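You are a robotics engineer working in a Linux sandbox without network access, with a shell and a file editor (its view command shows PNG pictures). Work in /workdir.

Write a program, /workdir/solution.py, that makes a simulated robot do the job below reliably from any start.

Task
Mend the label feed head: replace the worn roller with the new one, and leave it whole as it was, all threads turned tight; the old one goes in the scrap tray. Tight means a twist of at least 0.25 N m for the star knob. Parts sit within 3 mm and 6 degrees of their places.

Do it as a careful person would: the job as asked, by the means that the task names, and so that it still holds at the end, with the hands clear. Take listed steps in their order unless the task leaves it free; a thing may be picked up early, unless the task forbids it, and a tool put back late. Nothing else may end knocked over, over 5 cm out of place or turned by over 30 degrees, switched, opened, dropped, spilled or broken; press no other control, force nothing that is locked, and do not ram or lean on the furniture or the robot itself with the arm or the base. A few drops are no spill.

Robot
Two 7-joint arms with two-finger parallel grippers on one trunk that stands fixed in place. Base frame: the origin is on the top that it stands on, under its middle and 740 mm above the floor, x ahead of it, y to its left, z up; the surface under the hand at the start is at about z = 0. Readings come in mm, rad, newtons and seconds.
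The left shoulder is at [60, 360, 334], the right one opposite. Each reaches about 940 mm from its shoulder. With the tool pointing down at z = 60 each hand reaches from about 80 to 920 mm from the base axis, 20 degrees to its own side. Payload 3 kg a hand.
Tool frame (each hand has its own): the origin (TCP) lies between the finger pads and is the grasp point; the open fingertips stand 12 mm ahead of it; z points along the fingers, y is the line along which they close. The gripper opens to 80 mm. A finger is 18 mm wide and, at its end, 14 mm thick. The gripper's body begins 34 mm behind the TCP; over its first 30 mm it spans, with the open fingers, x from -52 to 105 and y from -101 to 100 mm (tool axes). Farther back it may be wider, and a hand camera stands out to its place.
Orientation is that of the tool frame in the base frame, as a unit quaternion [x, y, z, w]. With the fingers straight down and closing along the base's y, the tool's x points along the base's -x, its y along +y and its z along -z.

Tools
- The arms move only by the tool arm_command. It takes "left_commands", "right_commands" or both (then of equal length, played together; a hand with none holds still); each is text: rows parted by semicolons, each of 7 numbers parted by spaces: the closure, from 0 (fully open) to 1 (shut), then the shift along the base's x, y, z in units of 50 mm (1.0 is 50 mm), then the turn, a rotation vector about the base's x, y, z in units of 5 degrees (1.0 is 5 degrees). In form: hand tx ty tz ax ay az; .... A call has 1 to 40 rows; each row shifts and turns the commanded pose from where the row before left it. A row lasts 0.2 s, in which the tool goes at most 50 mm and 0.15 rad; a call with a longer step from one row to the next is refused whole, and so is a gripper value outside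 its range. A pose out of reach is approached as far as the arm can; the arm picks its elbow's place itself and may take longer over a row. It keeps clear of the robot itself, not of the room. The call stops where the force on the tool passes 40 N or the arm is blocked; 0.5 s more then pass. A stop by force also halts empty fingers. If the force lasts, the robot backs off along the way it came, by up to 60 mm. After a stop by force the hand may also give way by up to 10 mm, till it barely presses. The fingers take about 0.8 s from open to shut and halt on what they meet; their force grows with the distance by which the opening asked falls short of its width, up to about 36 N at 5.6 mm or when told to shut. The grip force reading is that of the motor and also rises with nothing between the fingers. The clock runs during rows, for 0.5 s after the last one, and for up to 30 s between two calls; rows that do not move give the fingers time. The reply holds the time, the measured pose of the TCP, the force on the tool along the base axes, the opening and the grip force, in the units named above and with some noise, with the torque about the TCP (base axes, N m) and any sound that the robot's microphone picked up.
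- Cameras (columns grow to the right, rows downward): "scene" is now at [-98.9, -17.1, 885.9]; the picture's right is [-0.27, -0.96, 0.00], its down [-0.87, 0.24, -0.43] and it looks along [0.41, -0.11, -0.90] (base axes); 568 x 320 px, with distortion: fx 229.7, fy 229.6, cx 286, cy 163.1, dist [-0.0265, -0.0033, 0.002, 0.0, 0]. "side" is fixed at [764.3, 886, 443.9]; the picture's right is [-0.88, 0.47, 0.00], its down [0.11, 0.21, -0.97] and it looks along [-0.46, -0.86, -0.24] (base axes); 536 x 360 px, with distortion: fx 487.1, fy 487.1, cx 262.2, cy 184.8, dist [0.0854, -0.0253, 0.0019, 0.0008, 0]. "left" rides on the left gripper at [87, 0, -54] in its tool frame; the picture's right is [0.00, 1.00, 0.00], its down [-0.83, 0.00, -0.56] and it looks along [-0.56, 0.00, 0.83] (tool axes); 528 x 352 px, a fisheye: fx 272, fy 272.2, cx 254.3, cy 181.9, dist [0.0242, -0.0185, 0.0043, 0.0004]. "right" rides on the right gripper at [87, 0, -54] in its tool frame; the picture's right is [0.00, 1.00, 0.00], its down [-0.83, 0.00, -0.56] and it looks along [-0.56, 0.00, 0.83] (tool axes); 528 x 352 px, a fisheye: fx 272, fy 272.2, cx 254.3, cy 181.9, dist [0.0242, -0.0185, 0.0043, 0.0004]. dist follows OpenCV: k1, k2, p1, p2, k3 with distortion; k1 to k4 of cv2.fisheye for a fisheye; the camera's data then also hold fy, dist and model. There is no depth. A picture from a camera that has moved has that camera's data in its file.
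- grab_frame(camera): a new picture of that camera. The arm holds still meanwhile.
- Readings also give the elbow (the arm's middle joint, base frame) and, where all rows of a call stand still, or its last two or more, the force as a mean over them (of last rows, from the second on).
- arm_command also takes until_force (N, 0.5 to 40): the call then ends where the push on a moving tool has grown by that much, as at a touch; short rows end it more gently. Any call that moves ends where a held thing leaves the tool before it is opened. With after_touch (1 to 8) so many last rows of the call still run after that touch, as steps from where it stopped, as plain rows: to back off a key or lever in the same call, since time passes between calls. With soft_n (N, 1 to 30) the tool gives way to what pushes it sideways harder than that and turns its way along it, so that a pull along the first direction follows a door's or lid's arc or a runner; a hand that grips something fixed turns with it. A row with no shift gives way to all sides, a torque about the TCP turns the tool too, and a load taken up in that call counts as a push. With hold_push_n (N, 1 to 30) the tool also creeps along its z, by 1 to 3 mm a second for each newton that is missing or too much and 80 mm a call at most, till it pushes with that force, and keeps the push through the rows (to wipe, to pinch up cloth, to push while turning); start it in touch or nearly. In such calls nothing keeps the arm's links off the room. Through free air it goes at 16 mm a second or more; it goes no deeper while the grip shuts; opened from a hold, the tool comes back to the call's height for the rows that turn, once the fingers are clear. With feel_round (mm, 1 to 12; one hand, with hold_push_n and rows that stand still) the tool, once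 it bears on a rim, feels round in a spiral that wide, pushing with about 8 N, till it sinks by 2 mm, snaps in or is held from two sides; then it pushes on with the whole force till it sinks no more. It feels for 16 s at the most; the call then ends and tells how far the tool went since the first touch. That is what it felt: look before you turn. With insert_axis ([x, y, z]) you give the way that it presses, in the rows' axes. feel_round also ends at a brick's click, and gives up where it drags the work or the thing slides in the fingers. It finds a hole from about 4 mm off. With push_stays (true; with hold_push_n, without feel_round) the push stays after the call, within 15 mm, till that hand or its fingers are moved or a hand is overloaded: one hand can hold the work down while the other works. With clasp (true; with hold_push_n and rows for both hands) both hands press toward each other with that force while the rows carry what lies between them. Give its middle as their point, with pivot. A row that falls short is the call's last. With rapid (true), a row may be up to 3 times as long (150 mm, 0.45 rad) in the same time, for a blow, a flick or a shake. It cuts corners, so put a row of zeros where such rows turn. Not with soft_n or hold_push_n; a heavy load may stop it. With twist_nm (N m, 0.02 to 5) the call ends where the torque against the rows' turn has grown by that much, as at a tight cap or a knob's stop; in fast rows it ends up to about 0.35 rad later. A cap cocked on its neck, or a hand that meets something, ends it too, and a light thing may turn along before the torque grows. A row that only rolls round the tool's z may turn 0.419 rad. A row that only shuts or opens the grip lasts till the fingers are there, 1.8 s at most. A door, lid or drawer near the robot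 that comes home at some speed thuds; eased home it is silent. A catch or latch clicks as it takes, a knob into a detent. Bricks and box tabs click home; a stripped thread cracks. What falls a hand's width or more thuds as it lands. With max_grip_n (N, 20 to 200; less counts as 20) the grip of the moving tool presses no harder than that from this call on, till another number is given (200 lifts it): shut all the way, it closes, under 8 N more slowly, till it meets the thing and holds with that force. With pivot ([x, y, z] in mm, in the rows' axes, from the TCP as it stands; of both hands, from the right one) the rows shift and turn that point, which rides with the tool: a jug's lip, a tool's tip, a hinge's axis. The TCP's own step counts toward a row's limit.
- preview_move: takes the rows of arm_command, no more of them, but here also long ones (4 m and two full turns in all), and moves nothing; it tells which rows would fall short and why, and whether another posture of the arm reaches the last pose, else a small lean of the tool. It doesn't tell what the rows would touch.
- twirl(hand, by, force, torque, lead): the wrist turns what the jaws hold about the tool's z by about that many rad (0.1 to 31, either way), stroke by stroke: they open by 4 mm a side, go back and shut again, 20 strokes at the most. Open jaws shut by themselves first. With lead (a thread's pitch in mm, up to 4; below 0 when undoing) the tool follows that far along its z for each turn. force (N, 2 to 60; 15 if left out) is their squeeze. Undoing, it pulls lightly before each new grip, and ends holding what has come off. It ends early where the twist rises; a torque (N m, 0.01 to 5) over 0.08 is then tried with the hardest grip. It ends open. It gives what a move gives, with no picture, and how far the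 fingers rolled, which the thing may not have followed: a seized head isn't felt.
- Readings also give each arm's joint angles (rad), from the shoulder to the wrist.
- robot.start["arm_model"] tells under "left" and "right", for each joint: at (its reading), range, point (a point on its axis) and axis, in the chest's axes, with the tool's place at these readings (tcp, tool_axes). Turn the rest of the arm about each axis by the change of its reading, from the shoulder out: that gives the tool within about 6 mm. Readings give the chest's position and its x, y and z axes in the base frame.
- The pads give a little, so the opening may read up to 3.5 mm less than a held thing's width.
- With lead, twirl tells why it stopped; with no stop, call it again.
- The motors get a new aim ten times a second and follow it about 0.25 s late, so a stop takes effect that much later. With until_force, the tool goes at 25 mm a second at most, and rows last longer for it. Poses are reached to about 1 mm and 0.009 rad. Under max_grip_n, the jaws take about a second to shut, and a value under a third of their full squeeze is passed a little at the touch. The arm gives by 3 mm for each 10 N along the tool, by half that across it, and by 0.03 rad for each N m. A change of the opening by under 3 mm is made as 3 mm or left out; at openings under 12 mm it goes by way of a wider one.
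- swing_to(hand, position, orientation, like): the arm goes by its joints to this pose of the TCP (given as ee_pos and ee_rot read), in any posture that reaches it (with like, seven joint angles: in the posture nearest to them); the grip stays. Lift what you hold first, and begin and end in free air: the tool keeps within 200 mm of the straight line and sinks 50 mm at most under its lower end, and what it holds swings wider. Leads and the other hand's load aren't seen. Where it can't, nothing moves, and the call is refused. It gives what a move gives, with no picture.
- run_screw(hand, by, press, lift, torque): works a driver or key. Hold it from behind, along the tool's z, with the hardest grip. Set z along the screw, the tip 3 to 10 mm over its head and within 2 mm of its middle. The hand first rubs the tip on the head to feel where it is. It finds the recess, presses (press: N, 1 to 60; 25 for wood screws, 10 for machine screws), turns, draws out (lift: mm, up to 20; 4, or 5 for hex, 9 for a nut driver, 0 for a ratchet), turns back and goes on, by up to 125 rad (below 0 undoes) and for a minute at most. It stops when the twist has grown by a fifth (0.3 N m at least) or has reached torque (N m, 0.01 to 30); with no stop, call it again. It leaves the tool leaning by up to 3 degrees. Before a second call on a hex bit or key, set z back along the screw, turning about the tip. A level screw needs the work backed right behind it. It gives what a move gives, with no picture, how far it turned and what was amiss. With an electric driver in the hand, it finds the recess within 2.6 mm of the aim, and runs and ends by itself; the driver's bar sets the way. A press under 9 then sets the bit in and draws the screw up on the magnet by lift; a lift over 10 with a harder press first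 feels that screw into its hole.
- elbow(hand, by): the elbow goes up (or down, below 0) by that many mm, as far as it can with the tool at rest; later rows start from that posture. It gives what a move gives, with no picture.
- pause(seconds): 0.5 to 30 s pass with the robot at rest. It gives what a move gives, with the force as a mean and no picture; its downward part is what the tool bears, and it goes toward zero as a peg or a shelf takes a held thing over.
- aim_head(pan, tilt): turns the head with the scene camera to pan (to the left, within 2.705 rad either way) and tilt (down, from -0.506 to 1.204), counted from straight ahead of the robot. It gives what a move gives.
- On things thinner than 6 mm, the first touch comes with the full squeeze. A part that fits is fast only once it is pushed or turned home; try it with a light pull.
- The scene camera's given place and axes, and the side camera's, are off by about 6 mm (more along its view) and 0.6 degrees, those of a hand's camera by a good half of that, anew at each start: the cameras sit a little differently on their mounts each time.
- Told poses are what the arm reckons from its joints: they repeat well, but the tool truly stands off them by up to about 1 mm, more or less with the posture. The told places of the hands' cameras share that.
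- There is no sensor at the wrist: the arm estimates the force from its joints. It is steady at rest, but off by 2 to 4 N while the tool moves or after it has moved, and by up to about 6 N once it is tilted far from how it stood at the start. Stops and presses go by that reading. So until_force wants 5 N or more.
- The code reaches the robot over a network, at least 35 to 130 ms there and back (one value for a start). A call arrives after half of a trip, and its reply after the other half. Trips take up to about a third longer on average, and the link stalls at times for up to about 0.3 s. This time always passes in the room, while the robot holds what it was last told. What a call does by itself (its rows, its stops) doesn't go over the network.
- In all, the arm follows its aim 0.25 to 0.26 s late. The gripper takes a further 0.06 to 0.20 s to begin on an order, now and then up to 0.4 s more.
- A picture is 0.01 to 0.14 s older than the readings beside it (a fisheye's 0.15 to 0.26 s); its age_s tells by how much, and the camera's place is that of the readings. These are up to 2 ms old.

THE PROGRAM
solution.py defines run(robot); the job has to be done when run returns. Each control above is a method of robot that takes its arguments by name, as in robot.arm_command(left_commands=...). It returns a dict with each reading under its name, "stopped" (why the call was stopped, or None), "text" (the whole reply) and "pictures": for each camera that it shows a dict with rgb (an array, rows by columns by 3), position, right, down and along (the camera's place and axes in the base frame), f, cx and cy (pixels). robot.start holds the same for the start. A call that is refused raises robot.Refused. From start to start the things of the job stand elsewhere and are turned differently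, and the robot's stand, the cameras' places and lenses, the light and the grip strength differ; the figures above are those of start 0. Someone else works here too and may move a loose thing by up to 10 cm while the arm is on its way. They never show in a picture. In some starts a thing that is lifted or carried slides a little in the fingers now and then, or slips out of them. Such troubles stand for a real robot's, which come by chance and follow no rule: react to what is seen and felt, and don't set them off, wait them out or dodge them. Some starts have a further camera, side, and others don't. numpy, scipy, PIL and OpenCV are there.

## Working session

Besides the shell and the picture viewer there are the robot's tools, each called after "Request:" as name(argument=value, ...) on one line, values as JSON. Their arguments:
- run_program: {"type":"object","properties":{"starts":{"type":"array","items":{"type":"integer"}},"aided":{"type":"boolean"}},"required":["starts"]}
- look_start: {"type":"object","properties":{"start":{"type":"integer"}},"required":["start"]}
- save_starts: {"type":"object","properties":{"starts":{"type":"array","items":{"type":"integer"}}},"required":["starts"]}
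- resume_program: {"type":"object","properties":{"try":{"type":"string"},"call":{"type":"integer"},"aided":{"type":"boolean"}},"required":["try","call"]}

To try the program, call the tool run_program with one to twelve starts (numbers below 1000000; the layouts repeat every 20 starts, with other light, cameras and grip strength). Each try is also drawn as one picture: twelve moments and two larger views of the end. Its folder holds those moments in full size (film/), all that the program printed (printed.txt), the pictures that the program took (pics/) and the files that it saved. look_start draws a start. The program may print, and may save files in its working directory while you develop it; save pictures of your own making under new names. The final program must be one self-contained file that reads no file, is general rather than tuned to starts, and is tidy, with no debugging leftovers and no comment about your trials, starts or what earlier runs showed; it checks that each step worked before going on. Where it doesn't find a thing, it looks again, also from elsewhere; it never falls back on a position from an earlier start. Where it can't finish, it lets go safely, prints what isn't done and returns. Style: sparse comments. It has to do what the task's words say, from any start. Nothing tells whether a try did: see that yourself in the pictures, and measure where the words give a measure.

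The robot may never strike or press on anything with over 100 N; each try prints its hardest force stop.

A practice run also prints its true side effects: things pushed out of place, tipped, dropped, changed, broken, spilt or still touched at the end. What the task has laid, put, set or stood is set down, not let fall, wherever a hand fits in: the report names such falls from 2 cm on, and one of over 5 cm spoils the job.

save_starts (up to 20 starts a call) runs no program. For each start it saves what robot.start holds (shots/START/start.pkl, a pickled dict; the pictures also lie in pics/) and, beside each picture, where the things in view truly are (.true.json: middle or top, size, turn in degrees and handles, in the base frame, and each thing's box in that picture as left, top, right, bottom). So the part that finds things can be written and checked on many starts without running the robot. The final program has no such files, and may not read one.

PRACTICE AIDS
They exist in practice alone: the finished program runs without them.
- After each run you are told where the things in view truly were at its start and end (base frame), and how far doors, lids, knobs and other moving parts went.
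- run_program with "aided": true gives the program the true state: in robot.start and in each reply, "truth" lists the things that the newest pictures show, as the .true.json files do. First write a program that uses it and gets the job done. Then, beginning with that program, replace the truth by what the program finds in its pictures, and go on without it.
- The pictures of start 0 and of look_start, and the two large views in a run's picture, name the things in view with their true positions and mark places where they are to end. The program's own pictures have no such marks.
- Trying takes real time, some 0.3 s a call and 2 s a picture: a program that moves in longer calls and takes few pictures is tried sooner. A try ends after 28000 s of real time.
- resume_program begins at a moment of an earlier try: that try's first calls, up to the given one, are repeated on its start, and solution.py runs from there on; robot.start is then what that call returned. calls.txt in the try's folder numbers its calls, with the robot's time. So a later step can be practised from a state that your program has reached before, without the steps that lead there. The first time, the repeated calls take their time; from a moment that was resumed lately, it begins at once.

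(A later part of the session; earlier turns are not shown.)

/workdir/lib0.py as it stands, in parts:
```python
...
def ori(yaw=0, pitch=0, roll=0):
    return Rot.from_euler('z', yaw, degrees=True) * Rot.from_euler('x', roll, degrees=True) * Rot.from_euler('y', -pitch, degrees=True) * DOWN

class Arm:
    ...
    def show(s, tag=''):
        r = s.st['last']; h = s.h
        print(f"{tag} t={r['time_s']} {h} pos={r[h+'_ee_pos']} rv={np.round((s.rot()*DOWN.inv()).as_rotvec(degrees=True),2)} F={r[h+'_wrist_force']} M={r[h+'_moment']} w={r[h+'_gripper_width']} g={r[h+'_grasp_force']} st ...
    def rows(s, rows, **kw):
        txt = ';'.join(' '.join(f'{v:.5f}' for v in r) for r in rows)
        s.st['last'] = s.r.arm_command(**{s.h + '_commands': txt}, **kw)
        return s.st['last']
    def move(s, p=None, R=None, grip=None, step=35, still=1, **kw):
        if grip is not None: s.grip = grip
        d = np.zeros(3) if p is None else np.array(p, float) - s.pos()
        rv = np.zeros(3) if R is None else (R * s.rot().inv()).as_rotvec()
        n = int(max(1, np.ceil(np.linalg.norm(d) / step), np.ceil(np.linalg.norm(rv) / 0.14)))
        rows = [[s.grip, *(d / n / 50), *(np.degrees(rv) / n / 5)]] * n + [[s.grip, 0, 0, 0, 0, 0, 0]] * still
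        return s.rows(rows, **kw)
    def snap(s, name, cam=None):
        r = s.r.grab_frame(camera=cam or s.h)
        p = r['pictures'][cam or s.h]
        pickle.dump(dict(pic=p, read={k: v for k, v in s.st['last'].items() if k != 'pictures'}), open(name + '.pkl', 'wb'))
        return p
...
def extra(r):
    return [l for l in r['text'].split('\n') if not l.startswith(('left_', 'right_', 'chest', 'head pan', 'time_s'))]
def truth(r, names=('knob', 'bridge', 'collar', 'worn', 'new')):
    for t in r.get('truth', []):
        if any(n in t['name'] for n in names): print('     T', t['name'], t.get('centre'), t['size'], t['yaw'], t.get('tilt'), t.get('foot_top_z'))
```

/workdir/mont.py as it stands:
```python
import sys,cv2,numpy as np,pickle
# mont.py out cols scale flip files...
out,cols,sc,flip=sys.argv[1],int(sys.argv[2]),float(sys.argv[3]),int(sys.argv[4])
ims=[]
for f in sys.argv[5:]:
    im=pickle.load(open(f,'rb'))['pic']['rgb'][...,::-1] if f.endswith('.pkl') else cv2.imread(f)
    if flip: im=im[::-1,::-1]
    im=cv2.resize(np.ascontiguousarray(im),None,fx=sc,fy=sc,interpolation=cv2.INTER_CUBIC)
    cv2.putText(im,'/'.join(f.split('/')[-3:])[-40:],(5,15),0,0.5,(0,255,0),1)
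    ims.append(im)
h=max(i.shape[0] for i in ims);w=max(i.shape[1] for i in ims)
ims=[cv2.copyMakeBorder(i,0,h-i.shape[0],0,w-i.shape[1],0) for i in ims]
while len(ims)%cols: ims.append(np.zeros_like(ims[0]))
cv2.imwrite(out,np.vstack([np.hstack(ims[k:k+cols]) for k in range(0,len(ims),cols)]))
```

View /workdir/tmp/c.png

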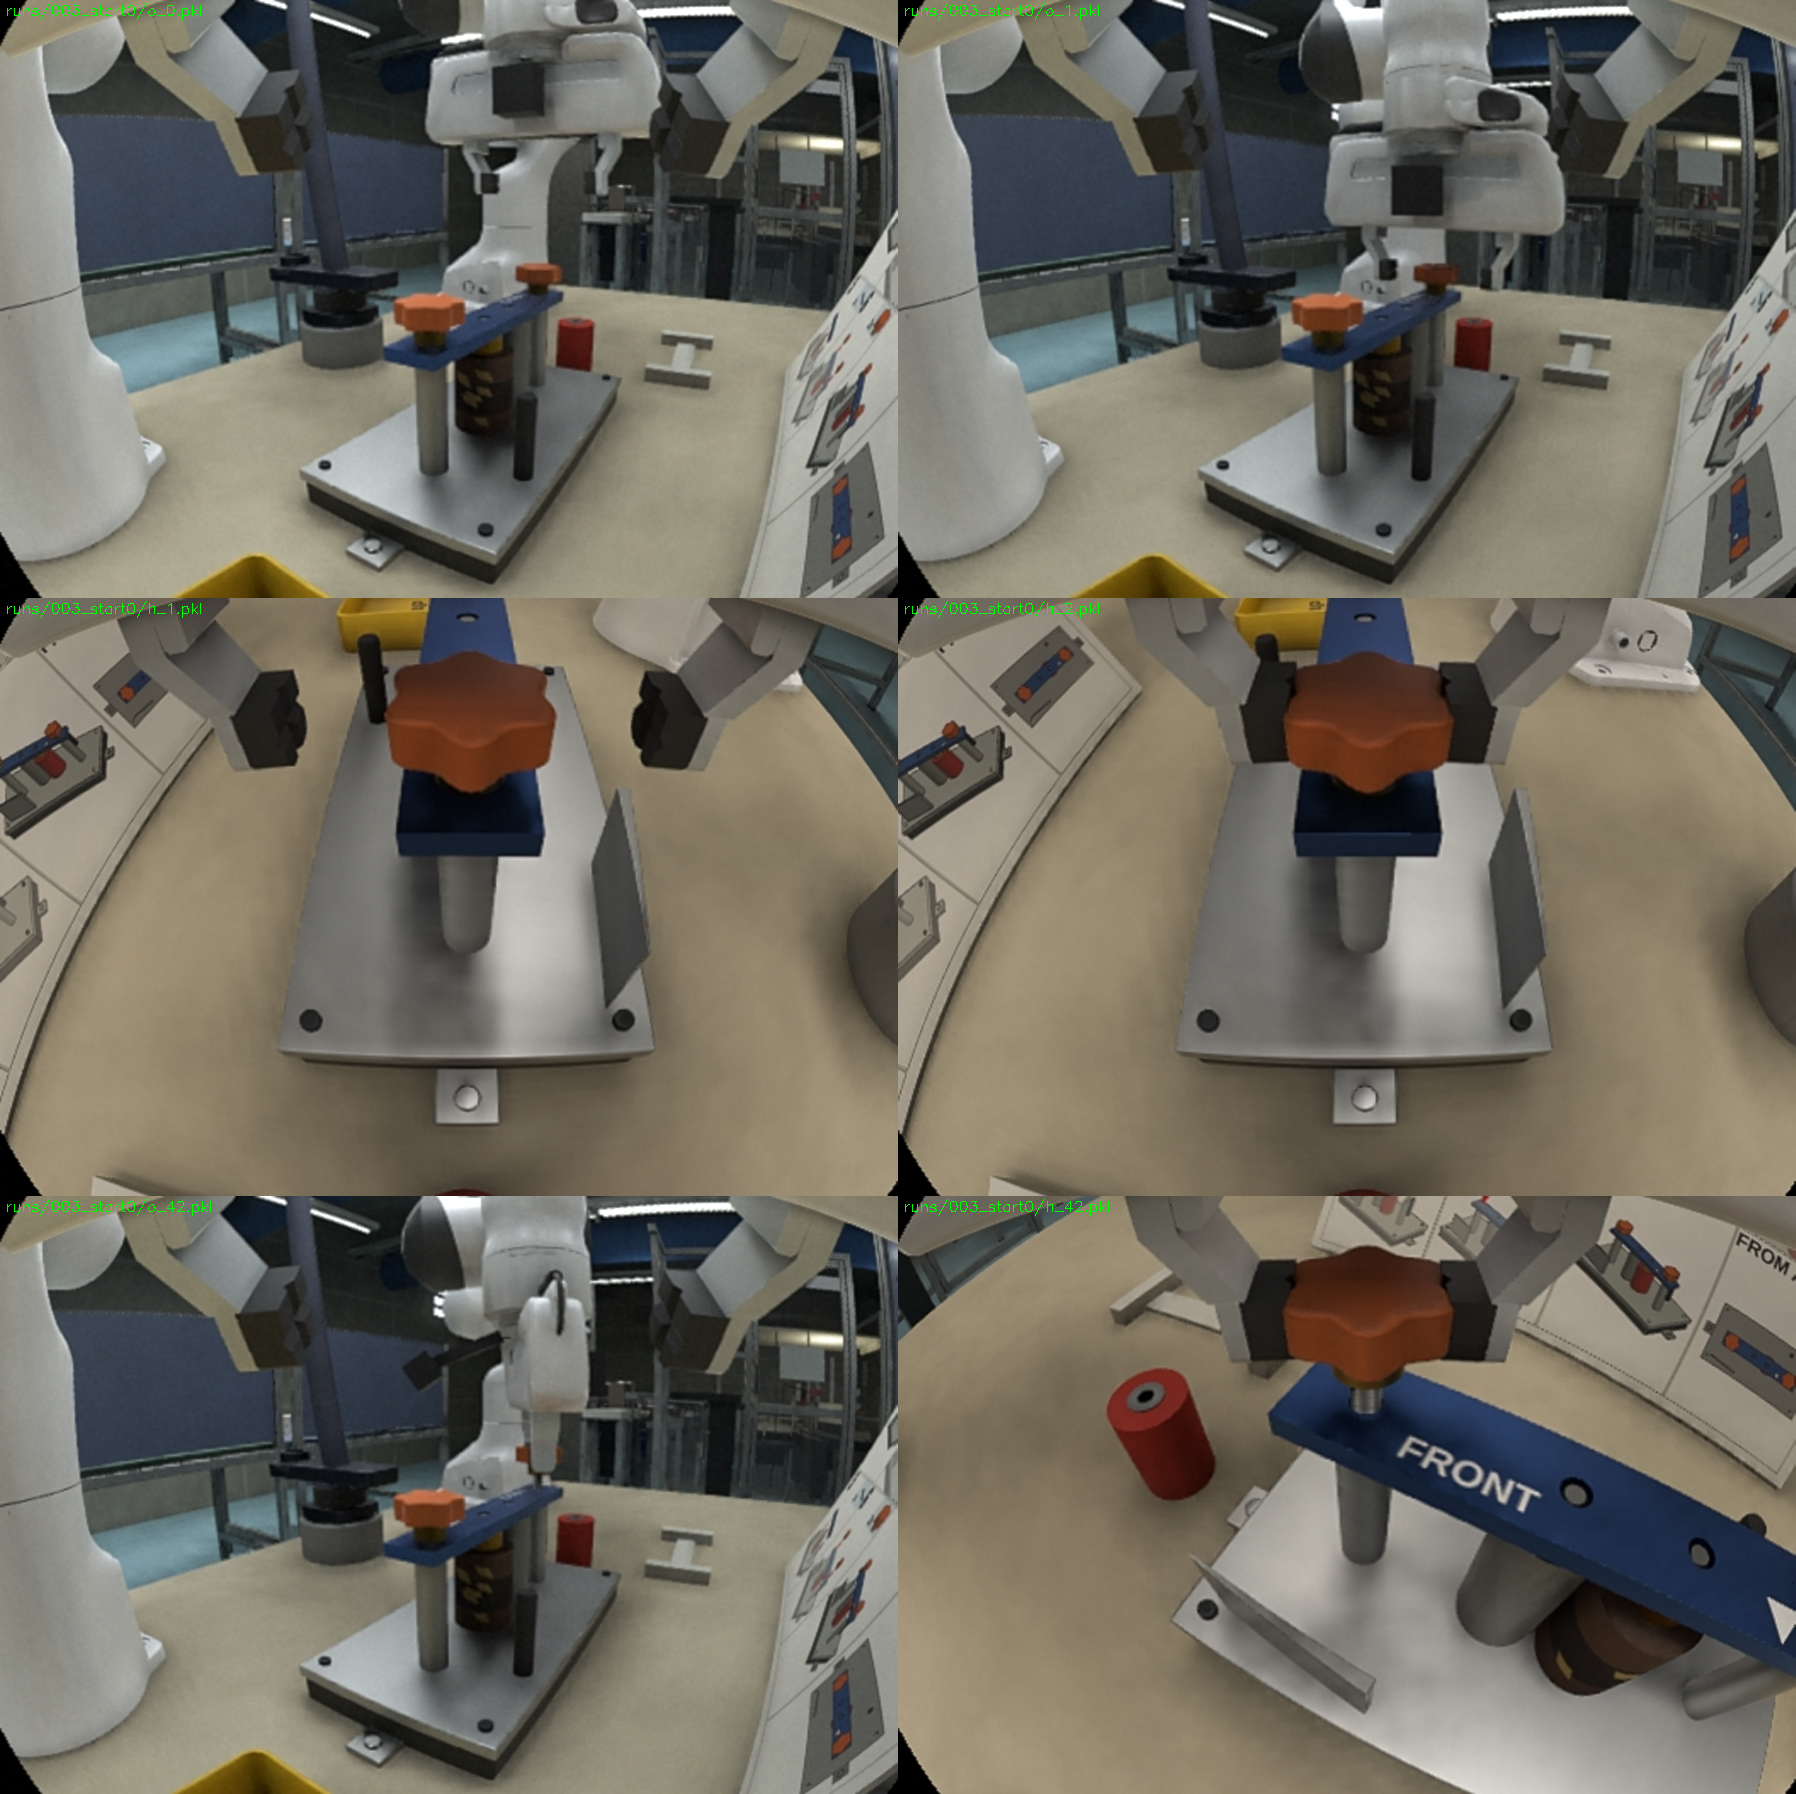

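```bash
cd /workdir; cat lib0.py > solution.py; cat >> solution.py <<'EOF'

def run(robot):
    t0 = time.time()
    st = {'last': robot.start}
    st['last'] = robot.pause(seconds=0.5)
    L, R = Arm(robot, 'left', st), Arm(robot, 'right', st)
    L.grip = 1
    def obs(n, names=('knob',)):
        R.snap('o_' + n); L.snap('h_' + n)
        r = robot.grab_frame(camera='right'); truth(r, names)
    L.move([255, -22, 175], step=10); L.show()
    L.move([255, -22, 175], ori(-90)); L.show()
    obs('0')
    L.move([380, -10, 175], ori(-90)); L.move([380, -10, 30], ori(-90)); L.show()
    r = L.move([380, -10, 10], step=2, until_force=6); L.show(); print(extra(r))
    r = L.move(grip=0.3, still=3); L.show(); print(extra(r))
    obs('1')
    L.move([380, -10, 175]); 
    L.move([255, -178, 175], ori(30)); L.move([255, -178, 126], ori(30)); L.move([255, -178, 126], ori(30)); L.show()
    print('real', time.time() - t0)
    # own strokes: yaw from -210 to +30
    L.move([255, -178, 126], ori(-90), grip=0.4); L.move([255, -178, 126], ori(-210)); L.move([255, -178, 126], ori(-210)); L.show()
    for i in range(10):
        dz = 1.25 * 240 / 360
        r = L.rows([[1, 0, 0, 0, 0, 0, 0]] * 2 + [[1, 0, 0, dz / 12 / 50, 0, 0, 20 / 5]] * 12 + [[1, 0, 0, 0, 0, 0, 0]]); L.show('turn')
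        r = L.rows([[1, 0, 0, 1 / 50, 0, 0, 0]] * 3 + [[1, 0, 0, 0, 0, 0, 0]] * 3); L.show('pull'); print(extra(r))
        if abs(r['left_wrist_force'][2]) < 3.5 and i > 3: break
        r = L.rows([[1, 0, 0, -3 / 50, 0, 0, 0], [0.4, 0, 0, 0, 0, 0, 0]] + [[0.4, 0, 0, 0, 0, 0, -20 / 5]] * 12 + [[0.4, 0, 0, 0, 0, 0, 0]]); L.show('back')
    print('real', time.time() - t0)
    obs('2')
EOF
```

```text
(no output)
```

Request:
resume_program(try="003_start0", call=33, aided=true)

```text
start 0: the program ran to its end; ended at 336 s after 49 calls; force stops 0; side effects: star knob is still touched; picture: runs/004_start0/film.png
truly, at the start (base frame, mm): drive roller middle [255.0, -80.0, 63.0], turned -90.0 degrees; new roller middle [256.0, 91.0, 28.0], turned 152.0 degrees; blue bridge middle [255.0, -100.0, 102.0], turned -90.0 degrees; star knob middle [255.0, -22.0, 117.0], turned -90.0 degrees; star knob middle [255.0, -178.0, 117.0], turned -90.0 degrees; worn roller middle [255.0, -117.0, 57.0], turned -90.0 degrees; scrap tray top [300.0, -370.0, 4.0], turned -90.0 degrees; leaflet middle [558.0, -56.0, 133.0], turned -99.0 degrees; scrap tray middle [300.0, -370.0, 19.0], turned -90.0 degrees; parts rest middle [370.0, 170.0, 8.0], turned -90.0 degrees
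truly, at the end (base frame, mm): drive roller middle [255.0, -80.0, 63.0], turned -90.0 degrees; new roller middle [256.0, 91.0, 28.0], turned 152.0 degrees; brass collar middle [255.0, -117.0, 91.0], turned -90.0 degrees; blue bridge middle [255.0, -100.0, 102.0], turned -90.0 degrees; star knob middle [380.0, -11.0, 12.0], turned -90.0 degrees; star knob middle [254.0, -178.0, 128.0], turned -89.0 degrees; worn roller middle [255.0, -117.0, 57.0], turned -90.0 degrees; scrap tray top [300.0, -370.0, 4.0], turned -90.0 degrees; scrap tray middle [300.0, -370.0, 19.0], turned -90.0 degrees; leaflet middle [558.0, -56.0, 133.0], turned -99.0 degrees; parts rest middle [370.0, 170.0, 8.0], turned -90.0 degrees
9 left pos=[255.4, -177.6, 131.2] rv=[ 0.23 -0.12 30.6 ] F=[4.0, -0.6, -0.5] M=[-0.2, 0.15, 0.05] w=31.4 g=35.8 stop=None pics=[]
pull t=297.6 left pos=[255.4, -177.6, 131.2] rv=[ 0.23 -0.12 30.6 ] F=[5.1, -3.8, -7.1] M=[-0.22, 0.09, 0.07] w=31.2 g=35.3 stop=None pics=[]
["left joints allow a turn about the tool's z of: [6.109, -0.349]"]
back t=301.4 left pos=[254.8, -177.5, 131.3] rv=[  0.31   0.16 149.98] F=[-0.7, 0.8, -0.4] M=[-0.06, -0.12, 0.14] w=48.2 g=0.2 stop=None pics=[]
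turn t=305.2 left pos=[255.8, -177.3, 132.3] rv=[ 0.23 -0.35 30.27] F=[2.4, 3.3, 0.3] M=[-0.3, -0.03, -0.02] w=31.4 g=36.3 stop=None pics=[]
pull t=306.9 left pos=[255.8, -177.3, 132.3] rv=[ 0.23 -0.35 30.27] F=[3.4, 0.0, -6.3] M=[-0.35, -0.04, -0.02] w=31.4 g=35.7 stop=None pics=[]
["left joints allow a turn about the tool's z of: [6.109, -0.349]"]
back t=310.7 left pos=[255.2, -177.8, 132.5] rv=[ -0.     0.16 150.2 ] F=[-0.4, 1.2, 0.5] M=[-0.05, 0.09, 0.12] w=48.4 g=0.0 stop=None pics=[]
turn t=314.6 left pos=[255.4, -177.6, 133.4] rv=[ 0.12  0.   30.49] F=[2.3, -0.8, 0.0] M=[-0.21, 0.1, -0.05] w=31.2 g=35.9 stop=None pics=[]
pull t=316.4 left pos=[255.4, -177.6, 133.4] rv=[ 0.12  0.   30.49] F=[3.3, -3.9, -6.8] M=[-0.27, 0.05, -0.05] w=31.2 g=36.0 stop=None pics=[]
["left joints allow a turn about the tool's z of: [6.109, -0.349]"]
back t=320.2 left pos=[254.5, -178.0, 133.4] rv=[  0.47  -0.   150.09] F=[0.4, 0.3, 0.6] M=[-0.02, 0.08, 0.04] w=48.2 g=0.1 stop=None pics=[]
turn t=324.1 left pos=[255.8, -177.2, 134.5] rv=[ 0.23 -0.23 30.6 ] F=[2.7, 2.2, 0.7] M=[-0.25, 0.0, 0.01] w=31.4 g=36.1 stop=None pics=[]
pull t=325.9 left pos=[255.8, -177.1, 134.5] rv=[ 0.23 -0.23 30.6 ] F=[3.5, -0.2, -3.8] M=[-0.3, -0.02, 0.0] w=31.4 g=35.9 stop=None pics=[]
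["left joints allow a turn about the tool's z of: [6.109, -0.349]"]
back t=329.9 left pos=[254.8, -178.0, 134.8] rv=[ -0.     0.16 150.09] F=[-0.7, 1.8, 0.2] M=[-0.15, -0.04, 0.13] w=48.4 g=0.1 stop=None pics=[]
turn t=333.8 left pos=[255.3, -177.9, 135.8] rv=[ 0.12 -0.12 30.27] F=[1.9, 2.4, -0.2] M=[-0.09, -0.04, 0.09] w=31.4 g=35.8 stop=None pics=[]
pull t=335.7 left pos=[254.8, -177.3, 139.1] rv=[ 0.   -0.23 30.13] F=[2.9, 1.2, -0.4] M=[-0.21, 0.06, 0.07] w=31.4 g=35.9 stop=None pics=[]
["left joints allow a turn about the tool's z of: [6.109, -0.349]"]
real 148.43578457832336
     T star knob [380.0, -11.0, 12.0] [37.0, 32.0, 23.0] -90.0 0 [0.0, 23.0]
     T star knob [254.0, -178.0, 128.0] [37.0, 32.0, 23.0] -89.0 0 [116.0, 139.0]
```

```bash
cd /workdir; D=runs/004_start0; grep -v "joints allow" $D/printed.txt | head -30; python3 mont.py tmp/c.png 2 1.7 1 $D/o_0.pkl $D/h_0.pkl $D/o_1.pkl $D/h_1.pkl 
```

```text
 t=226.4 left pos=[255.4, -21.8, 175.1] rv=[-0.23 -0.58 29.43] F=[0.0, 1.1, -0.7] M=[-0.24, 0.04, -0.04] w=31.4 g=35.6 stop=None pics=[]
 t=230.1 left pos=[255.7, -22.1, 175.0] rv=[  0.    -0.13 -89.6 ] F=[0.4, 0.7, -0.6] M=[-0.22, 0.05, 0.06] w=31.4 g=35.9 stop=None pics=[]
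     T star knob [255.0, -22.0, 168.0] [37.0, 32.0, 23.0] -90.0 1 [156.0, 180.0]
     T star knob [255.0, -178.0, 117.0] [37.0, 32.0, 23.0] -90.0 0 [106.0, 129.0]
 t=233.7 left pos=[379.8, -10.7, 29.9] rv=[  0.13  -0.13 -90.16] F=[0.3, 1.0, 0.8] M=[-0.16, 0.04, 0.09] w=31.4 g=35.7 stop=None pics=[]
 t=235.9 left pos=[379.6, -10.4, 19.0] rv=[  0.13  -0.13 -90.16] F=[0.1, 1.0, 0.4] M=[-0.32, 0.04, 0.12] w=31.4 g=35.6 stop=stopped in row 8 (left hand): the force on the tool changed by as much as was asked; the commanded pose now lies on the row's line, as far along as the tool got pics=[]
 t=237.6 left pos=[379.7, -10.4, 19.0] rv=[  0.13  -0.13 -90.16] F=[0.3, 1.1, 0.1] M=[-0.29, 0.05, 0.12] w=56.3 g=0.0 stop=None pics=[]
     T star knob [380.0, -11.0, 12.0] [37.0, 32.0, 23.0] -90.0 0 [0.0, 23.0]
     T star knob [255.0, -178.0, 117.0] [37.0, 32.0, 23.0] -90.0 0 [106.0, 129.0]
 t=245.5 left pos=[254.9, -178.1, 126.1] rv=[ 0.35 -0.35 29.8 ] F=[0.4, 1.0, -0.1] M=[-0.33, -0.08, 0.3] w=56.3 g=0.0 stop=None pics=[]
real 39.818562030792236
 t=254.0 left pos=[255.1, -177.5, 125.3] rv=[  0.31   0.16 150.09] F=[0.0, 1.3, 1.0] M=[-0.23, 0.01, 0.16] w=48.3 g=0.1 stop=None pics=[]
turn t=257.9 left pos=[255.5, -177.8, 126.1] rv=[ 0.35 -0.23 30.38] F=[1.6, -1.6, 0.8] M=[0.03, 0.01, 0.1] w=31.4 g=35.8 stop=None pics=[]
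pull t=259.7 left pos=[255.5, -177.8, 126.1] rv=[ 0.23 -0.23 30.27] F=[2.8, -4.9, -6.2] M=[-0.02, -0.03, 0.13] w=31.4 g=35.4 stop=None pics=[]
back t=263.4 left pos=[254.9, -177.8, 126.3] rv=[  0.47   0.31 149.84] F=[1.0, 0.8, 0.9] M=[-0.25, 0.1, 0.1] w=48.3 g=0.1 stop=None pics=[]
turn t=267.4 left pos=[255.5, -177.8, 127.2] rv=[ 0.46 -0.23 30.74] F=[2.3, -2.5, 0.7] M=[0.14, 0.0, 0.12] w=31.4 g=36.1 stop=None pics=[]
pull t=269.2 left pos=[255.5, -177.8, 127.2] rv=[ 0.58  0.   30.74] F=[4.1, -6.9, -7.1] M=[0.08, 0.04, 0.14] w=31.4 g=36.4 stop=None pics=[]
back t=273.1 left pos=[255.1, -177.5, 127.9] rv=[ -0.16   0.16 150.2 ] F=[-0.3, 1.8, -0.9] M=[-0.22, -0.05, 0.0] w=48.3 g=0.0 stop=None pics=[]
turn t=277.1 left pos=[255.6, -177.6, 128.9] rv=[ 0.12  0.   30.6 ] F=[1.6, -0.7, -0.2] M=[-0.18, -0.08, 0.09] w=31.4 g=35.9 stop=None pics=[]
pull t=278.9 left pos=[255.6, -177.6, 128.9] rv=[ 0.12  0.   30.6 ] F=[2.7, -3.8, -6.9] M=[-0.25, -0.12, 0.07] w=31.4 g=36.4 stop=None pics=[]
back t=282.6 left pos=[254.7, -177.5, 129.2] rv=[  0.31  -0.16 150.2 ] F=[0.4, 2.0, -0.2] M=[-0.26, 0.06, 0.0] w=48.3 g=0.1 stop=None pics=[]
turn t=286.6 left pos=[255.9, -177.3, 129.8] rv=[ 0.12 -0.35 30.74] F=[1.9, 3.0, 0.4] M=[-0.17, -0.06, -0.07] w=31.4 g=35.9 stop=None pics=[]
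pull t=288.4 left pos=[255.9, -177.3, 129.8] rv=[ 0.12 -0.35 30.74] F=[3.0, -0.3, -6.5] M=[-0.2, -0.1, -0.08] w=31.4 g=35.9 stop=None pics=[]
back t=292.1 left pos=[255.4, -177.5, 130.0] rv=[  0.16   0.16 150.09] F=[-0.2, 0.3, -0.1] M=[-0.12, 0.1, 0.13] w=48.4 g=0.0 stop=None pics=[]
turn t=295.9 left pos=[255.4, -177.6, 131.2] rv=[ 0.23 -0.12 30.6 ] F=[4.0, -0.6, -0.5] M=[-0.2, 0.15, 0.05] w=31.4 g=35.8 stop=None pics=[]
pull t=297.6 left pos=[255.4, -177.6, 131.2] rv=[ 0.23 -0.12 30.6 ] F=[5.1, -3.8, -7.1] M=[-0.22, 0.09, 0.07] w=31.2 g=35.3 stop=None pics=[]
back t=301.4 left pos=[254.8, -177.5, 131.3] rv=[  0.31   0.16 149.98] F=[-0.7, 0.8, -0.4] M=[-0.06, -0.12, 0.14] w=48.2 g=0.2 stop=None pics=[]
turn t=305.2 left pos=[255.8, -177.3, 132.3] rv=[ 0.23 -0.35 30.27] F=[2.4, 3.3, 0.3] M=[-0.3, -0.03, -0.02] w=31.4 g=36.3 stop=None pics=[]
pull t=306.9 left pos=[255.8, -177.3, 132.3] rv=[ 0.23 -0.35 30.27] F=[3.4, 0.0, -6.3] M=[-0.35, -0.04, -0.02] w=31.4 g=35.7 stop=None pics=[]
back t=310.7 left pos=[255.2, -177.8, 132.5] rv=[ -0.     0.16 150.2 ] F=[-0.4, 1.2, 0.5] M=[-0.05, 0.09, 0.12] w=48.4 g=0.0 stop=None pics=[]
```

View /workdir/tmp/c.png

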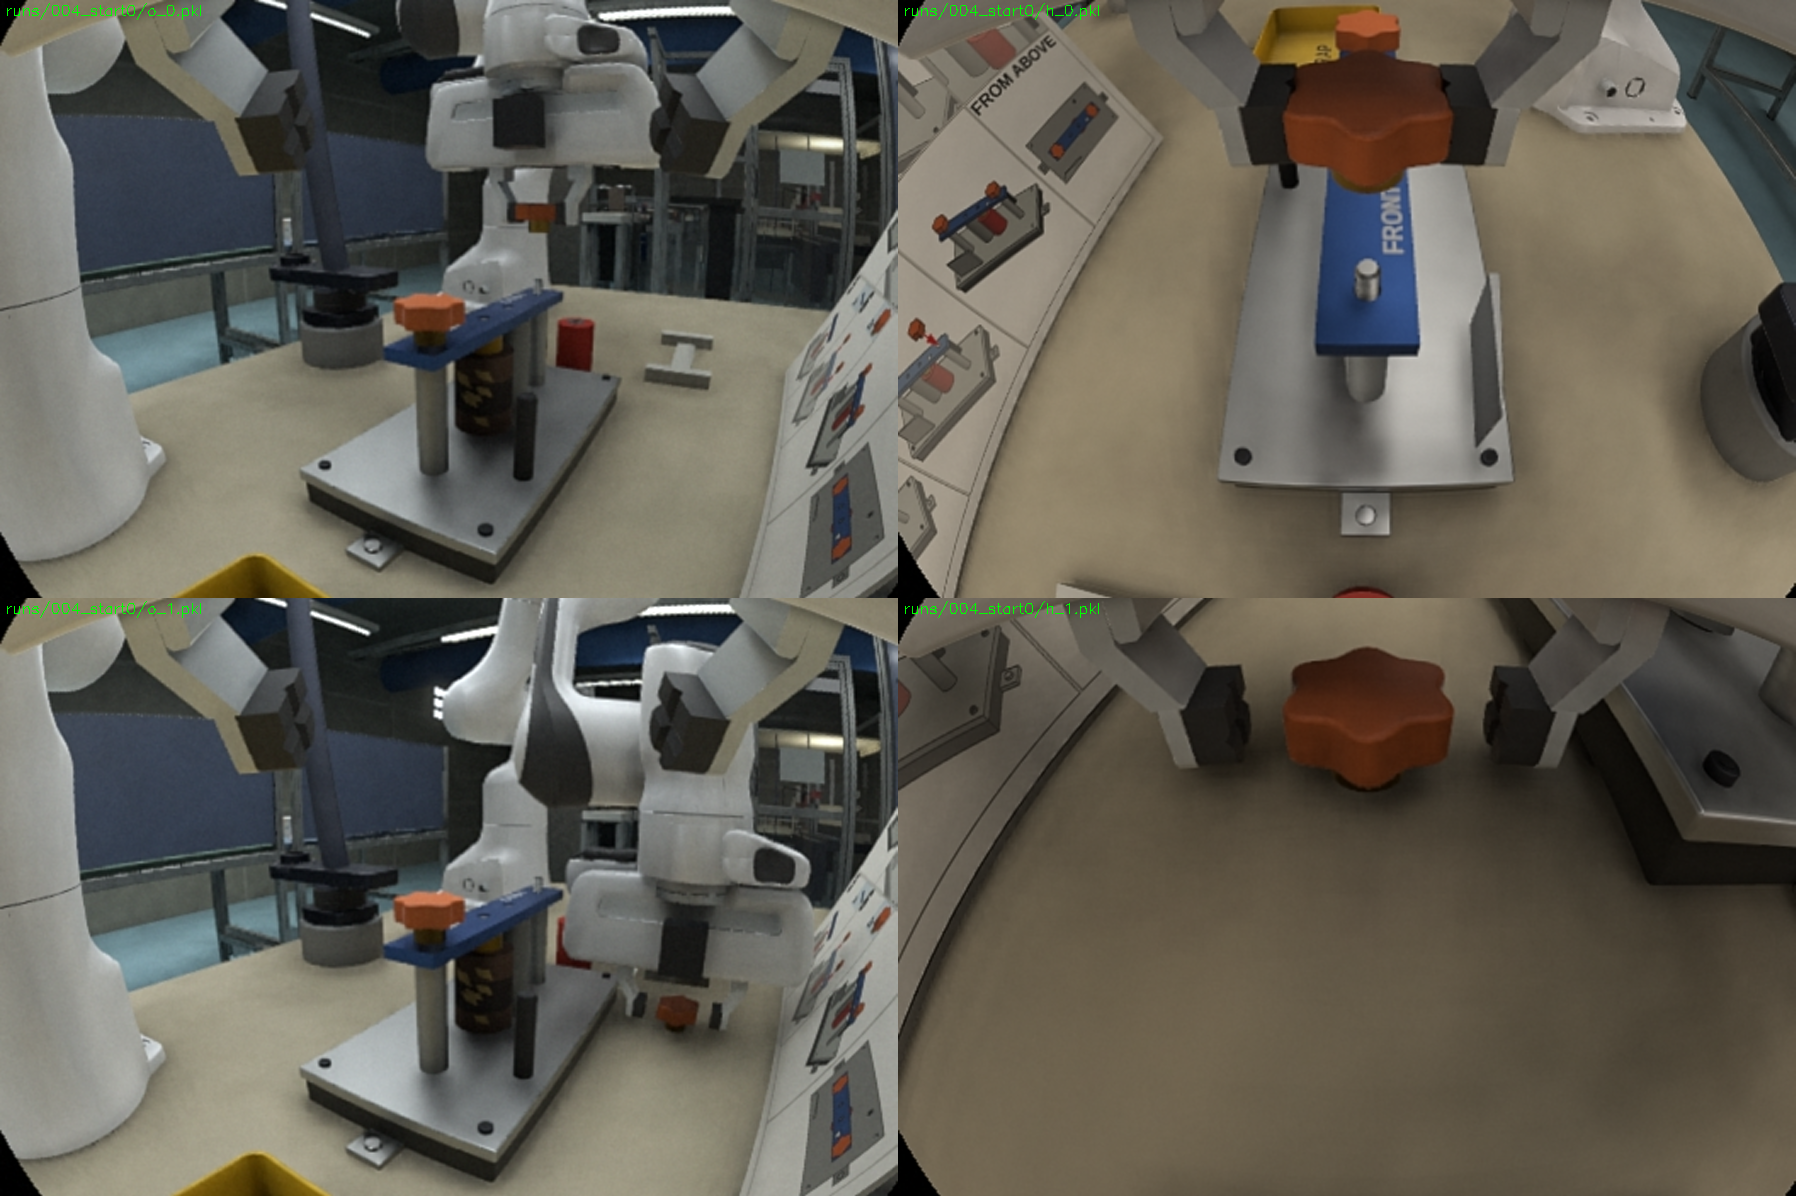

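```bash
cd /workdir; tail -3 runs/004_start0/calls.txt; cat lib0.py > solution.py; cat >> solution.py <<'EOF'

def run(robot):
    t0 = time.time()
    st = {'last': robot.start}
    st['last'] = robot.pause(seconds=0.5)
    L, R = Arm(robot, 'left', st), Arm(robot, 'right', st)
    L.grip = 1
    def obs(n, names=('knob',), o=True):
        L.snap('h_' + n)
        if o: R.snap('o_' + n)
        r = robot.grab_frame(camera='left'); truth(r, names)
    def go(p, yaw, **kw):
        L.move(p, ori(yaw), **kw); L.move(p, ori(yaw)); L.show('go')
    def down(p, f=6, step=2):
        r = L.move(p, step=step, until_force=f); L.show('down')
        return r
    def grip(g):
        L.move(grip=g, still=2); L.show('grip')
    L.move([255, -178, 175], step=10)
    go([255, -100, 185], -90); obs('bridge_on', ('bridge',))
    go([330, 90, 175], -90); go([330, 90, 30], -90); down([330, 90, 12]); grip(0.3); L.move([330, 90, 175])
    go([255, -100, 175], -90); go([255, -100, 111], -90); obs('b0', ('bridge',)); grip(1); obs('b1', ('bridge',))
    L.move([255, -100, 140], step=3); L.show('lifted'); obs('b2', ('bridge',))
    L.move([255, -100, 175]); go([260, 240, 175], -90); obs('b3', ('bridge',), False); go([260, 240, 25], -90); down([260, 240, 8]); grip(0.3); obs('b4', ('bridge',), False)
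    L.move([260, 240, 80]); obs('b5', ('bridge',), False)
    L.move([260, 240, 175])
    go([255, -117, 160], -90); obs('c0', ('collar',)); go([255, -117, 98.5], -65); obs('c1', ('collar',)); grip(1); obs('c2', ('collar',))
    L.move([255, -117, 140], step=5); L.show(); obs('c3', ('collar',))
    go([160, 130, 175], -65); go([160, 130, 25], -65); down([160, 130, 8]); grip(0.3); obs('c4', ('collar',), False)
    L.move([160, 130, 70]); obs('c5', ('collar',), False)
    L.move([160, 130, 175])
    go([255, -117, 160], -65, grip=0.2); go([255, -117, 77], -65); obs('w0', ('worn',)); grip(1); obs('w1', ('worn',))
    L.move([255, -117, 170], step=5); L.show(); obs('w2', ('worn',))
    go([300, -350, 170], -65); go([300, -350, 65], -65); down([300, -350, 45]); grip(0.2); obs('w3', ('worn',), False)
    L.move([300, -350, 175])
    go([255, -117, 175], -90); obs('bare0'); go([255, -117, 150], -65); obs('bare1', o=False); go([255, -100, 175], 0); obs('bare2', o=False)
    go([256, 91, 175], -65); go([256, 91, 100], -65); obs('n0', ('new',), False); go([256, 91, 48], -65); obs('n1', ('new',), False); grip(1); obs('n2', ('new',), False)
    L.move([256, 91, 175]); go([255, -117, 175], -65); obs('n3', ('new',))
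    go([255, -117, 158], -65); down([255, -117, 140], 8); obs('n4', ('new',))
    print('real', time.time() - t0)
EOF
sed -i 's/    L.move(\[255, -178, 175\], step=10)/    R.move([300, -480, 300], ori(100, 40)); L.move([255, -178, 175], step=10)/' solution.py
python3 - <<'EOF'
s=open('/workdir/solution.py').read()
s=s.replace("R.move([300, -480, 300], ori(100, 40)); L.move([255, -178, 175], step=10)","L.move([255, -178, 175], step=10)")
s=s.replace("    go([300, -350, 170], -65);","    R.move([420, -620, 330], ori(100, 20))\n    go([300, -350, 170], -65);")
open('/workdir/solution.py','w').write(s)
EOF
```

```text
80 335.7 s grab_frame
81 335.8 s grab_frame
82 335.9 s grab_frame
```

Request:
resume_program(try="004_start0", call=82, aided=true)

```text
start 0: the program crashed; ended at 370 s after 37 calls; force stops 1, the hardest at 40 N; side effects: bearing bridge is still touched; picture: runs/005_start0/film.png
truly, at the start (base frame, mm): drive roller middle [255.0, -80.0, 63.0], turned -90.0 degrees; new roller middle [256.0, 91.0, 28.0], turned 152.0 degrees; blue bridge middle [255.0, -100.0, 102.0], turned -90.0 degrees; star knob middle [255.0, -22.0, 117.0], turned -90.0 degrees; star knob middle [255.0, -178.0, 117.0], turned -90.0 degrees; worn roller middle [255.0, -117.0, 57.0], turned -90.0 degrees; scrap tray top [300.0, -370.0, 4.0], turned -90.0 degrees; leaflet middle [558.0, -56.0, 133.0], turned -99.0 degrees; scrap tray middle [300.0, -370.0, 19.0], turned -90.0 degrees; parts rest middle [370.0, 170.0, 8.0], turned -90.0 degrees
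truly, at the end (base frame, mm): drive roller middle [255.0, -80.0, 63.0], turned -90.0 degrees; new roller middle [256.0, 91.0, 28.0], turned 152.0 degrees; brass collar middle [255.0, -117.0, 91.0], turned -90.0 degrees; blue bridge middle [264.0, 210.0, 148.0], turned -90.0 degrees; star knob middle [380.0, -11.0, 12.0], turned -90.0 degrees; star knob middle [316.0, 109.0, 16.0], turned -115.0 degrees; worn roller middle [255.0, -117.0, 57.0], turned -90.0 degrees; scrap tray top [300.0, -370.0, 4.0], turned -90.0 degrees; parts rest middle [369.0, 170.0, 8.0], turned -90.0 degrees; scrap tray middle [300.0, -370.0, 19.0], turned -90.0 degrees; leaflet middle [558.0, -56.0, 133.0], turned -99.0 degrees
 0.25   0.38 -90.08] F=[-2.1, 1.2, 0.5] M=[-0.11, -0.24, 0.08] w=56.3 g=0.0 stop=None pics=[]
go t=356.2 left pos=[255.5, -100.3, 175.0] rv=[  0.   0. -90.] F=[0.3, 1.6, 0.0] M=[-0.3, 0.13, 0.05] w=56.3 g=0.0 stop=None pics=[]
go t=358.4 left pos=[255.4, -100.1, 110.6] rv=[  0.   0. -90.] F=[-0.3, 0.5, -0.1] M=[-0.13, -0.04, 0.11] w=56.3 g=0.0 stop=None pics=[]
     T blue bridge [255.0, -100.0, 102.0] [196.0, 32.0, 8.0] -90.0 0 [98.0, 106.0]
grip t=360.1 left pos=[255.4, -99.9, 110.6] rv=[ -0.38  -0.25 -89.84] F=[-0.2, 1.4, 1.9] M=[0.15, -0.11, 0.13] w=31.6 g=35.6 stop=None pics=[]
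     T blue bridge [255.0, -100.0, 102.0] [196.0, 32.0, 8.0] -90.0 0 [98.0, 106.0]
lifted t=363.1 left pos=[255.6, -99.9, 140.1] rv=[ -0.25  -0.13 -90.  ] F=[-0.7, 1.0, -1.7] M=[-0.1, -0.11, -0.1] w=31.6 g=36.5 stop=None pics=[]
     T blue bridge [255.0, -100.0, 131.0] [196.0, 32.0, 8.0] -90.0 0 [127.0, 135.0]
go t=368.5 left pos=[260.6, 207.2, 175.1] rv=[ -0.13   0.25 -90.16] F=[-0.3, 0.5, -1.3] M=[-0.17, 0.02, 0.13] w=31.6 g=36.2 stop=None pics=[]
     T blue bridge [261.0, 208.0, 166.0] [196.0, 32.0, 8.0] -90.0 1 [161.0, 171.0]
go t=370.2 left pos=[264.4, 209.1, 156.8] rv=[  0.     0.89 -90.16] F=[-0.8, 1.1, -1.7] M=[-0.19, -0.02, 0.21] w=31.6 g=36.0 stop=None pics=[]
Traceback (most recent call last):
  File "solution.py", line 65, in run
    L.move([255, -100, 175]); go([260, 240, 175], -90); obs('b3', ('bridge',), False); go([260, 240, 25], -90); down([260, 240, 8]); grip(0.3); obs('b4', ('bridge',), False)
                                                                                                                ~~~~^^^^^^^^^^^^^^^
  File "solution.py", line 56, in down
    r = L.move(p, step=step, until_force=f); L.show('down')
  File "solution.py", line 27, in move
    return s.rows(rows, **kw)
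           ~~~~~~^^^^^^^^^^^^
  File "solution.py", line 19, in rows
    s.st['last'] = s.r.arm_command(**{s.h + '_commands': txt}, **kw)
                   ~~~~~~~~~~~~~~~^^^^^^^^^^^^^^^^^^^^^^^^^^^^^^^^^^
Refused: commands must be text of numbers, spaces and semicolons
```

```bash
cd /workdir; cat runs/005_start0/printed.txt | cut -c1-220
```

```text
go t=343.2 left pos=[255.3, -100.4, 184.9] rv=[  0.    -0.13 -90.  ] F=[-0.1, 1.1, -0.4] M=[-0.17, 0.01, 0.2] w=31.4 g=35.9 stop=None pics=[]
     T blue bridge [255.0, -100.0, 102.0] [196.0, 32.0, 8.0] -90.0 0 [98.0, 106.0]
go t=346.4 left pos=[330.2, 90.1, 174.5] rv=[ -0.13   0.38 -90.08] F=[0.4, 0.0, 0.2] M=[-0.2, 0.0, 0.27] w=31.4 g=36.0 stop=None pics=[]
go t=349.1 left pos=[330.3, 88.8, 37.1] rv=[  0.25   0.38 -90.16] F=[-3.5, 1.1, 20.2] M=[-0.12, -0.23, 0.13] w=31.4 g=35.8 stop=None pics=[]
down t=350.1 left pos=[329.4, 89.2, 37.4] rv=[  0.25   0.38 -90.08] F=[-1.5, 0.9, 2.6] M=[-0.05, -0.14, 0.18] w=31.4 g=36.0 stop=stopped in row 2 (left hand): the force on the tool changed by as much as was asked; the co
grip t=351.6 left pos=[330.0, 90.0, 37.2] rv=[  0.25   0.38 -90.08] F=[-2.1, 1.2, 0.5] M=[-0.11, -0.24, 0.08] w=56.3 g=0.0 stop=None pics=[]
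go t=356.2 left pos=[255.5, -100.3, 175.0] rv=[  0.   0. -90.] F=[0.3, 1.6, 0.0] M=[-0.3, 0.13, 0.05] w=56.3 g=0.0 stop=None pics=[]
go t=358.4 left pos=[255.4, -100.1, 110.6] rv=[  0.   0. -90.] F=[-0.3, 0.5, -0.1] M=[-0.13, -0.04, 0.11] w=56.3 g=0.0 stop=None pics=[]
     T blue bridge [255.0, -100.0, 102.0] [196.0, 32.0, 8.0] -90.0 0 [98.0, 106.0]
grip t=360.1 left pos=[255.4, -99.9, 110.6] rv=[ -0.38  -0.25 -89.84] F=[-0.2, 1.4, 1.9] M=[0.15, -0.11, 0.13] w=31.6 g=35.6 stop=None pics=[]
     T blue bridge [255.0, -100.0, 102.0] [196.0, 32.0, 8.0] -90.0 0 [98.0, 106.0]
lifted t=363.1 left pos=[255.6, -99.9, 140.1] rv=[ -0.25  -0.13 -90.  ] F=[-0.7, 1.0, -1.7] M=[-0.1, -0.11, -0.1] w=31.6 g=36.5 stop=None pics=[]
     T blue bridge [255.0, -100.0, 131.0] [196.0, 32.0, 8.0] -90.0 0 [127.0, 135.0]
go t=368.5 left pos=[260.6, 207.2, 175.1] rv=[ -0.13   0.25 -90.16] F=[-0.3, 0.5, -1.3] M=[-0.17, 0.02, 0.13] w=31.6 g=36.2 stop=None pics=[]
     T blue bridge [261.0, 208.0, 166.0] [196.0, 32.0, 8.0] -90.0 1 [161.0, 171.0]
go t=370.2 left pos=[264.4, 209.1, 156.8] rv=[  0.     0.89 -90.16] F=[-0.8, 1.1, -1.7] M=[-0.19, -0.02, 0.21] w=31.6 g=36.0 stop=None pics=[]
Traceback (most recent call last):
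  File "solution.py", line 65, in run
    L.move([255, -100, 175]); go([260, 240, 175], -90); obs('b3', ('bridge',), False); go([260, 240, 25], -90); down([260, 240, 8]); grip(0.3); obs('b4', ('bridge',), False)
                                                                                                                ~~~~^^^^^^^^^^^^^^^
  File "solution.py", line 56, in down
    r = L.move(p, step=step, until_force=f); L.show('down')
  File "solution.py", line 27, in move
    return s.rows(rows, **kw)
           ~~~~~~^^^^^^^^^^^^
  File "solution.py", line 19, in rows
    s.st['last'] = s.r.arm_command(**{s.h + '_commands': txt}, **kw)
                   ~~~~~~~~~~~~~~~^^^^^^^^^^^^^^^^^^^^^^^^^^^^^^^^^^
Refused: commands must be text of numbers, spaces and semicolons
```

```bash
cd /workdir; cat > lib1.py <<'EOF'
import numpy as np, cv2, pickle, time
from scipy.spatial.transform import Rotation as Rot

DOWN = Rot.from_quat([0, 1, 0, 0])
def yawrot(a): return Rot.from_euler('z', a, degrees=True)
def extra(r):
    return [l for l in r['text'].split('\n') if not l.startswith(('left_', 'right_', 'chest', 'head pan', 'time_s')) and 'joints allow' not in l]
def truth(r, names=('knob', 'bridge', 'collar', 'worn', 'new')):
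    for t in r.get('truth', []):
        if any(n in t['name'] for n in names): print('     T', t['name'], t.get('centre'), t['size'], t['yaw'], t.get('tilt'), t.get('foot_top_z'))

class Arm:
    def __init__(s, robot, hand, st):
        s.r, s.h, s.st = robot, hand, st
        s.grip = 0.0
        s.side = 1 if hand == 'left' else -1
        s.base = np.array([60., 360. * s.side])
    def pos(s): return np.array(s.st['last'][s.h + '_ee_pos'], float)
    def rot(s): return Rot.from_quat(s.st['last'][s.h + '_ee_rot'])
    def bearing(s, p): return np.degrees(np.arctan2(p[1] - s.base[1], p[0] - s.base[0]))
    def mid(s, p): return s.bearing(p) - 45 * s.side
    def yaw(s):
        q = (s.rot() * DOWN.inv()).as_quat()
        y = np.degrees(2 * np.arctan2(q[2], q[3])); m = s.mid(s.pos())
        return m + (y - m + 180) % 360 - 180
    def show(s, tag=''):
        r = s.st['last']; h = s.h
        tilt = (s.rot() * DOWN.inv() * yawrot(-s.yaw())).as_rotvec(degrees=True)[:2]
        print(f"{tag} t={r['time_s']} {h} pos={r[h+'_ee_pos']} yaw={s.yaw():.2f} tilt={np.round(tilt,2)} F={r[h+'_wrist_force']} M={r[h+'_moment']} w={r[h+'_gripper_width']} g={r[h+'_grasp_force']} q7={r[h+'_joint angles'][6]} {extra(r)}")
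    @staticmethod
    def text(rows): return ';'.join(' '.join(f'{v:.5f}' for v in r) for r in rows)
    def rows(s, rows, **kw):
        for k in range(0, len(rows), 40):
            s.st['last'] = s.r.arm_command(**{s.h + '_commands': s.text(rows[k:k + 40])}, **kw)
            if s.st['last']['stopped']: break
        return s.st['last']
    def plan(s, way, step=40):
        p, y = s.pos(), s.yaw(); R = s.rot(); rows = []
        for p1, y1 in way:
            p1 = np.array(p1, float)
            n = int(max(1, np.ceil(np.linalg.norm(p1 - p) / step), np.ceil(abs(y1 - y) / (8 if np.linalg.norm(p1 - p) > 3 else 8))))
            for k in range(1, n + 1):
                R1 = yawrot(y + (y1 - y) * k / n) * DOWN
                rows.append([s.grip, *((p1 - p) / n / 50), *((R1 * R.inv()).as_rotvec(degrees=True) / 5)])
                R = R1
            p, y = p1, y1
        return rows
    def move(s, *way, step=40, still=1, grip=None, **kw):
        if grip is not None: s.grip = grip
        return s.rows(s.plan(way, step) + [[s.grip, 0, 0, 0, 0, 0, 0]] * still, **kw)
    def spin(s, dyaw, dz=0, step=23):
        n = int(max(1, np.ceil(abs(dyaw) / step)))
        return [[s.grip, 0, 0, dz / n / 50, 0, 0, dyaw / n / 5]] * n
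    def shift(s, d, step=40):
        d = np.array(d, float); n = int(max(1, np.ceil(np.linalg.norm(d) / step)))
        return [[s.grip, *(d / n / 50), 0, 0, 0]] * n
    def still(s, n=1): return [[s.grip, 0, 0, 0, 0, 0, 0]] * n
    def snap(s, name, cam=None):
        r = s.r.grab_frame(camera=cam or s.h)
        p = r['pictures'][cam or s.h]
        pickle.dump(dict(pic=p, hand=s.h, truth=r.get('truth'), read={k: v for k, v in s.st['last'].items() if k != 'pictures'}), open(name + '.pkl', 'wb'))
        return r
    def call(s, name, **kw):
        r = getattr(s.r, name)(**kw); s.st['last'] = r
        s.show(name)
        return r
    def preview(s, *way):
        p, y = s.pos(), s.yaw(); rows = []
        for p1, y1 in way:
            p1 = np.array(p1, float)
            rows.append([s.grip, *((p1 - p) / 50), 0, 0, (y1 - y) / 5]); p, y = p1, y1
        r = s.r.preview_move(**{s.h + '_commands': s.text(rows)})
        return r
def find(r, name):
    return [t for t in r['truth'] if t['name'] == name and 'centre' in t]
EOF
cat lib1.py > solution.py; cat >> solution.py <<'EOF'

def run(robot):
    t0 = time.time()
    st = {'last': robot.start}
    L, R = Arm(robot, 'left', st), Arm(robot, 'right', st)
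    H = np.array(find(robot.start, 'blue bridge')[0]['centre'][:2])
    N = np.array(find(robot.start, 'new roller')[0]['centre'][:2])
    T = H + [45, -270]
    W, O = (L, R) if H[1] < 0 else (R, L)
    for A in (L, R):
        p = A.pos(); q = [330, 640 * A.side, 380]
        A.move(([p[0], p[1], 380], 0), (q, -30 * A.side * 0)); A.show('park')
    r = robot.aim_head(pan=0.0, tilt=1.1); st['last'] = r
    W.snap('scene0', 'scene')
    for A in (W, O):
        for dx, dy in ((0, 0), (30, 0), (30, 40), (30, -40), (-20, 45)):
            p = T + [dx, dy]; y = A.mid(p)
            r = A.preview(([*p, 250], y), ([*p, 50], y)); print(A.h, p, round(np.linalg.norm(p - A.base)), r['text'][:300], list(r)[:8] if dx == 0 else '')
    s = W.side
    W.move(([*H, 380], 0), ([*H, 200], 0), still=2); W.show(); W.snap('cal0')
    for i in (1, 2):
        W.rows(W.spin(-90 * s) + W.still(2)); W.show(); W.snap('cal%d' % i)
    W.rows(W.spin(-50 * s) + W.still(2)); W.show(); W.snap('cal3')
    W.rows(W.spin(140 * s) + W.still(2)); W.show()
    for i, d in enumerate((78, -78)):
        W.move(([H[0], H[1] + d, 160], -90 * s), still=2); W.show(); W.snap('knob%d' % i)
    W.move(([*H, 200], -90 * s), ([*N, 200], -90 * s), still=2); W.show(); W.snap('new0')
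    W.move(([*N, 140], -90 * s), still=2); W.show(); W.snap('new1')
    print('real', time.time() - t0)
EOF
```

```text
(no output)
```

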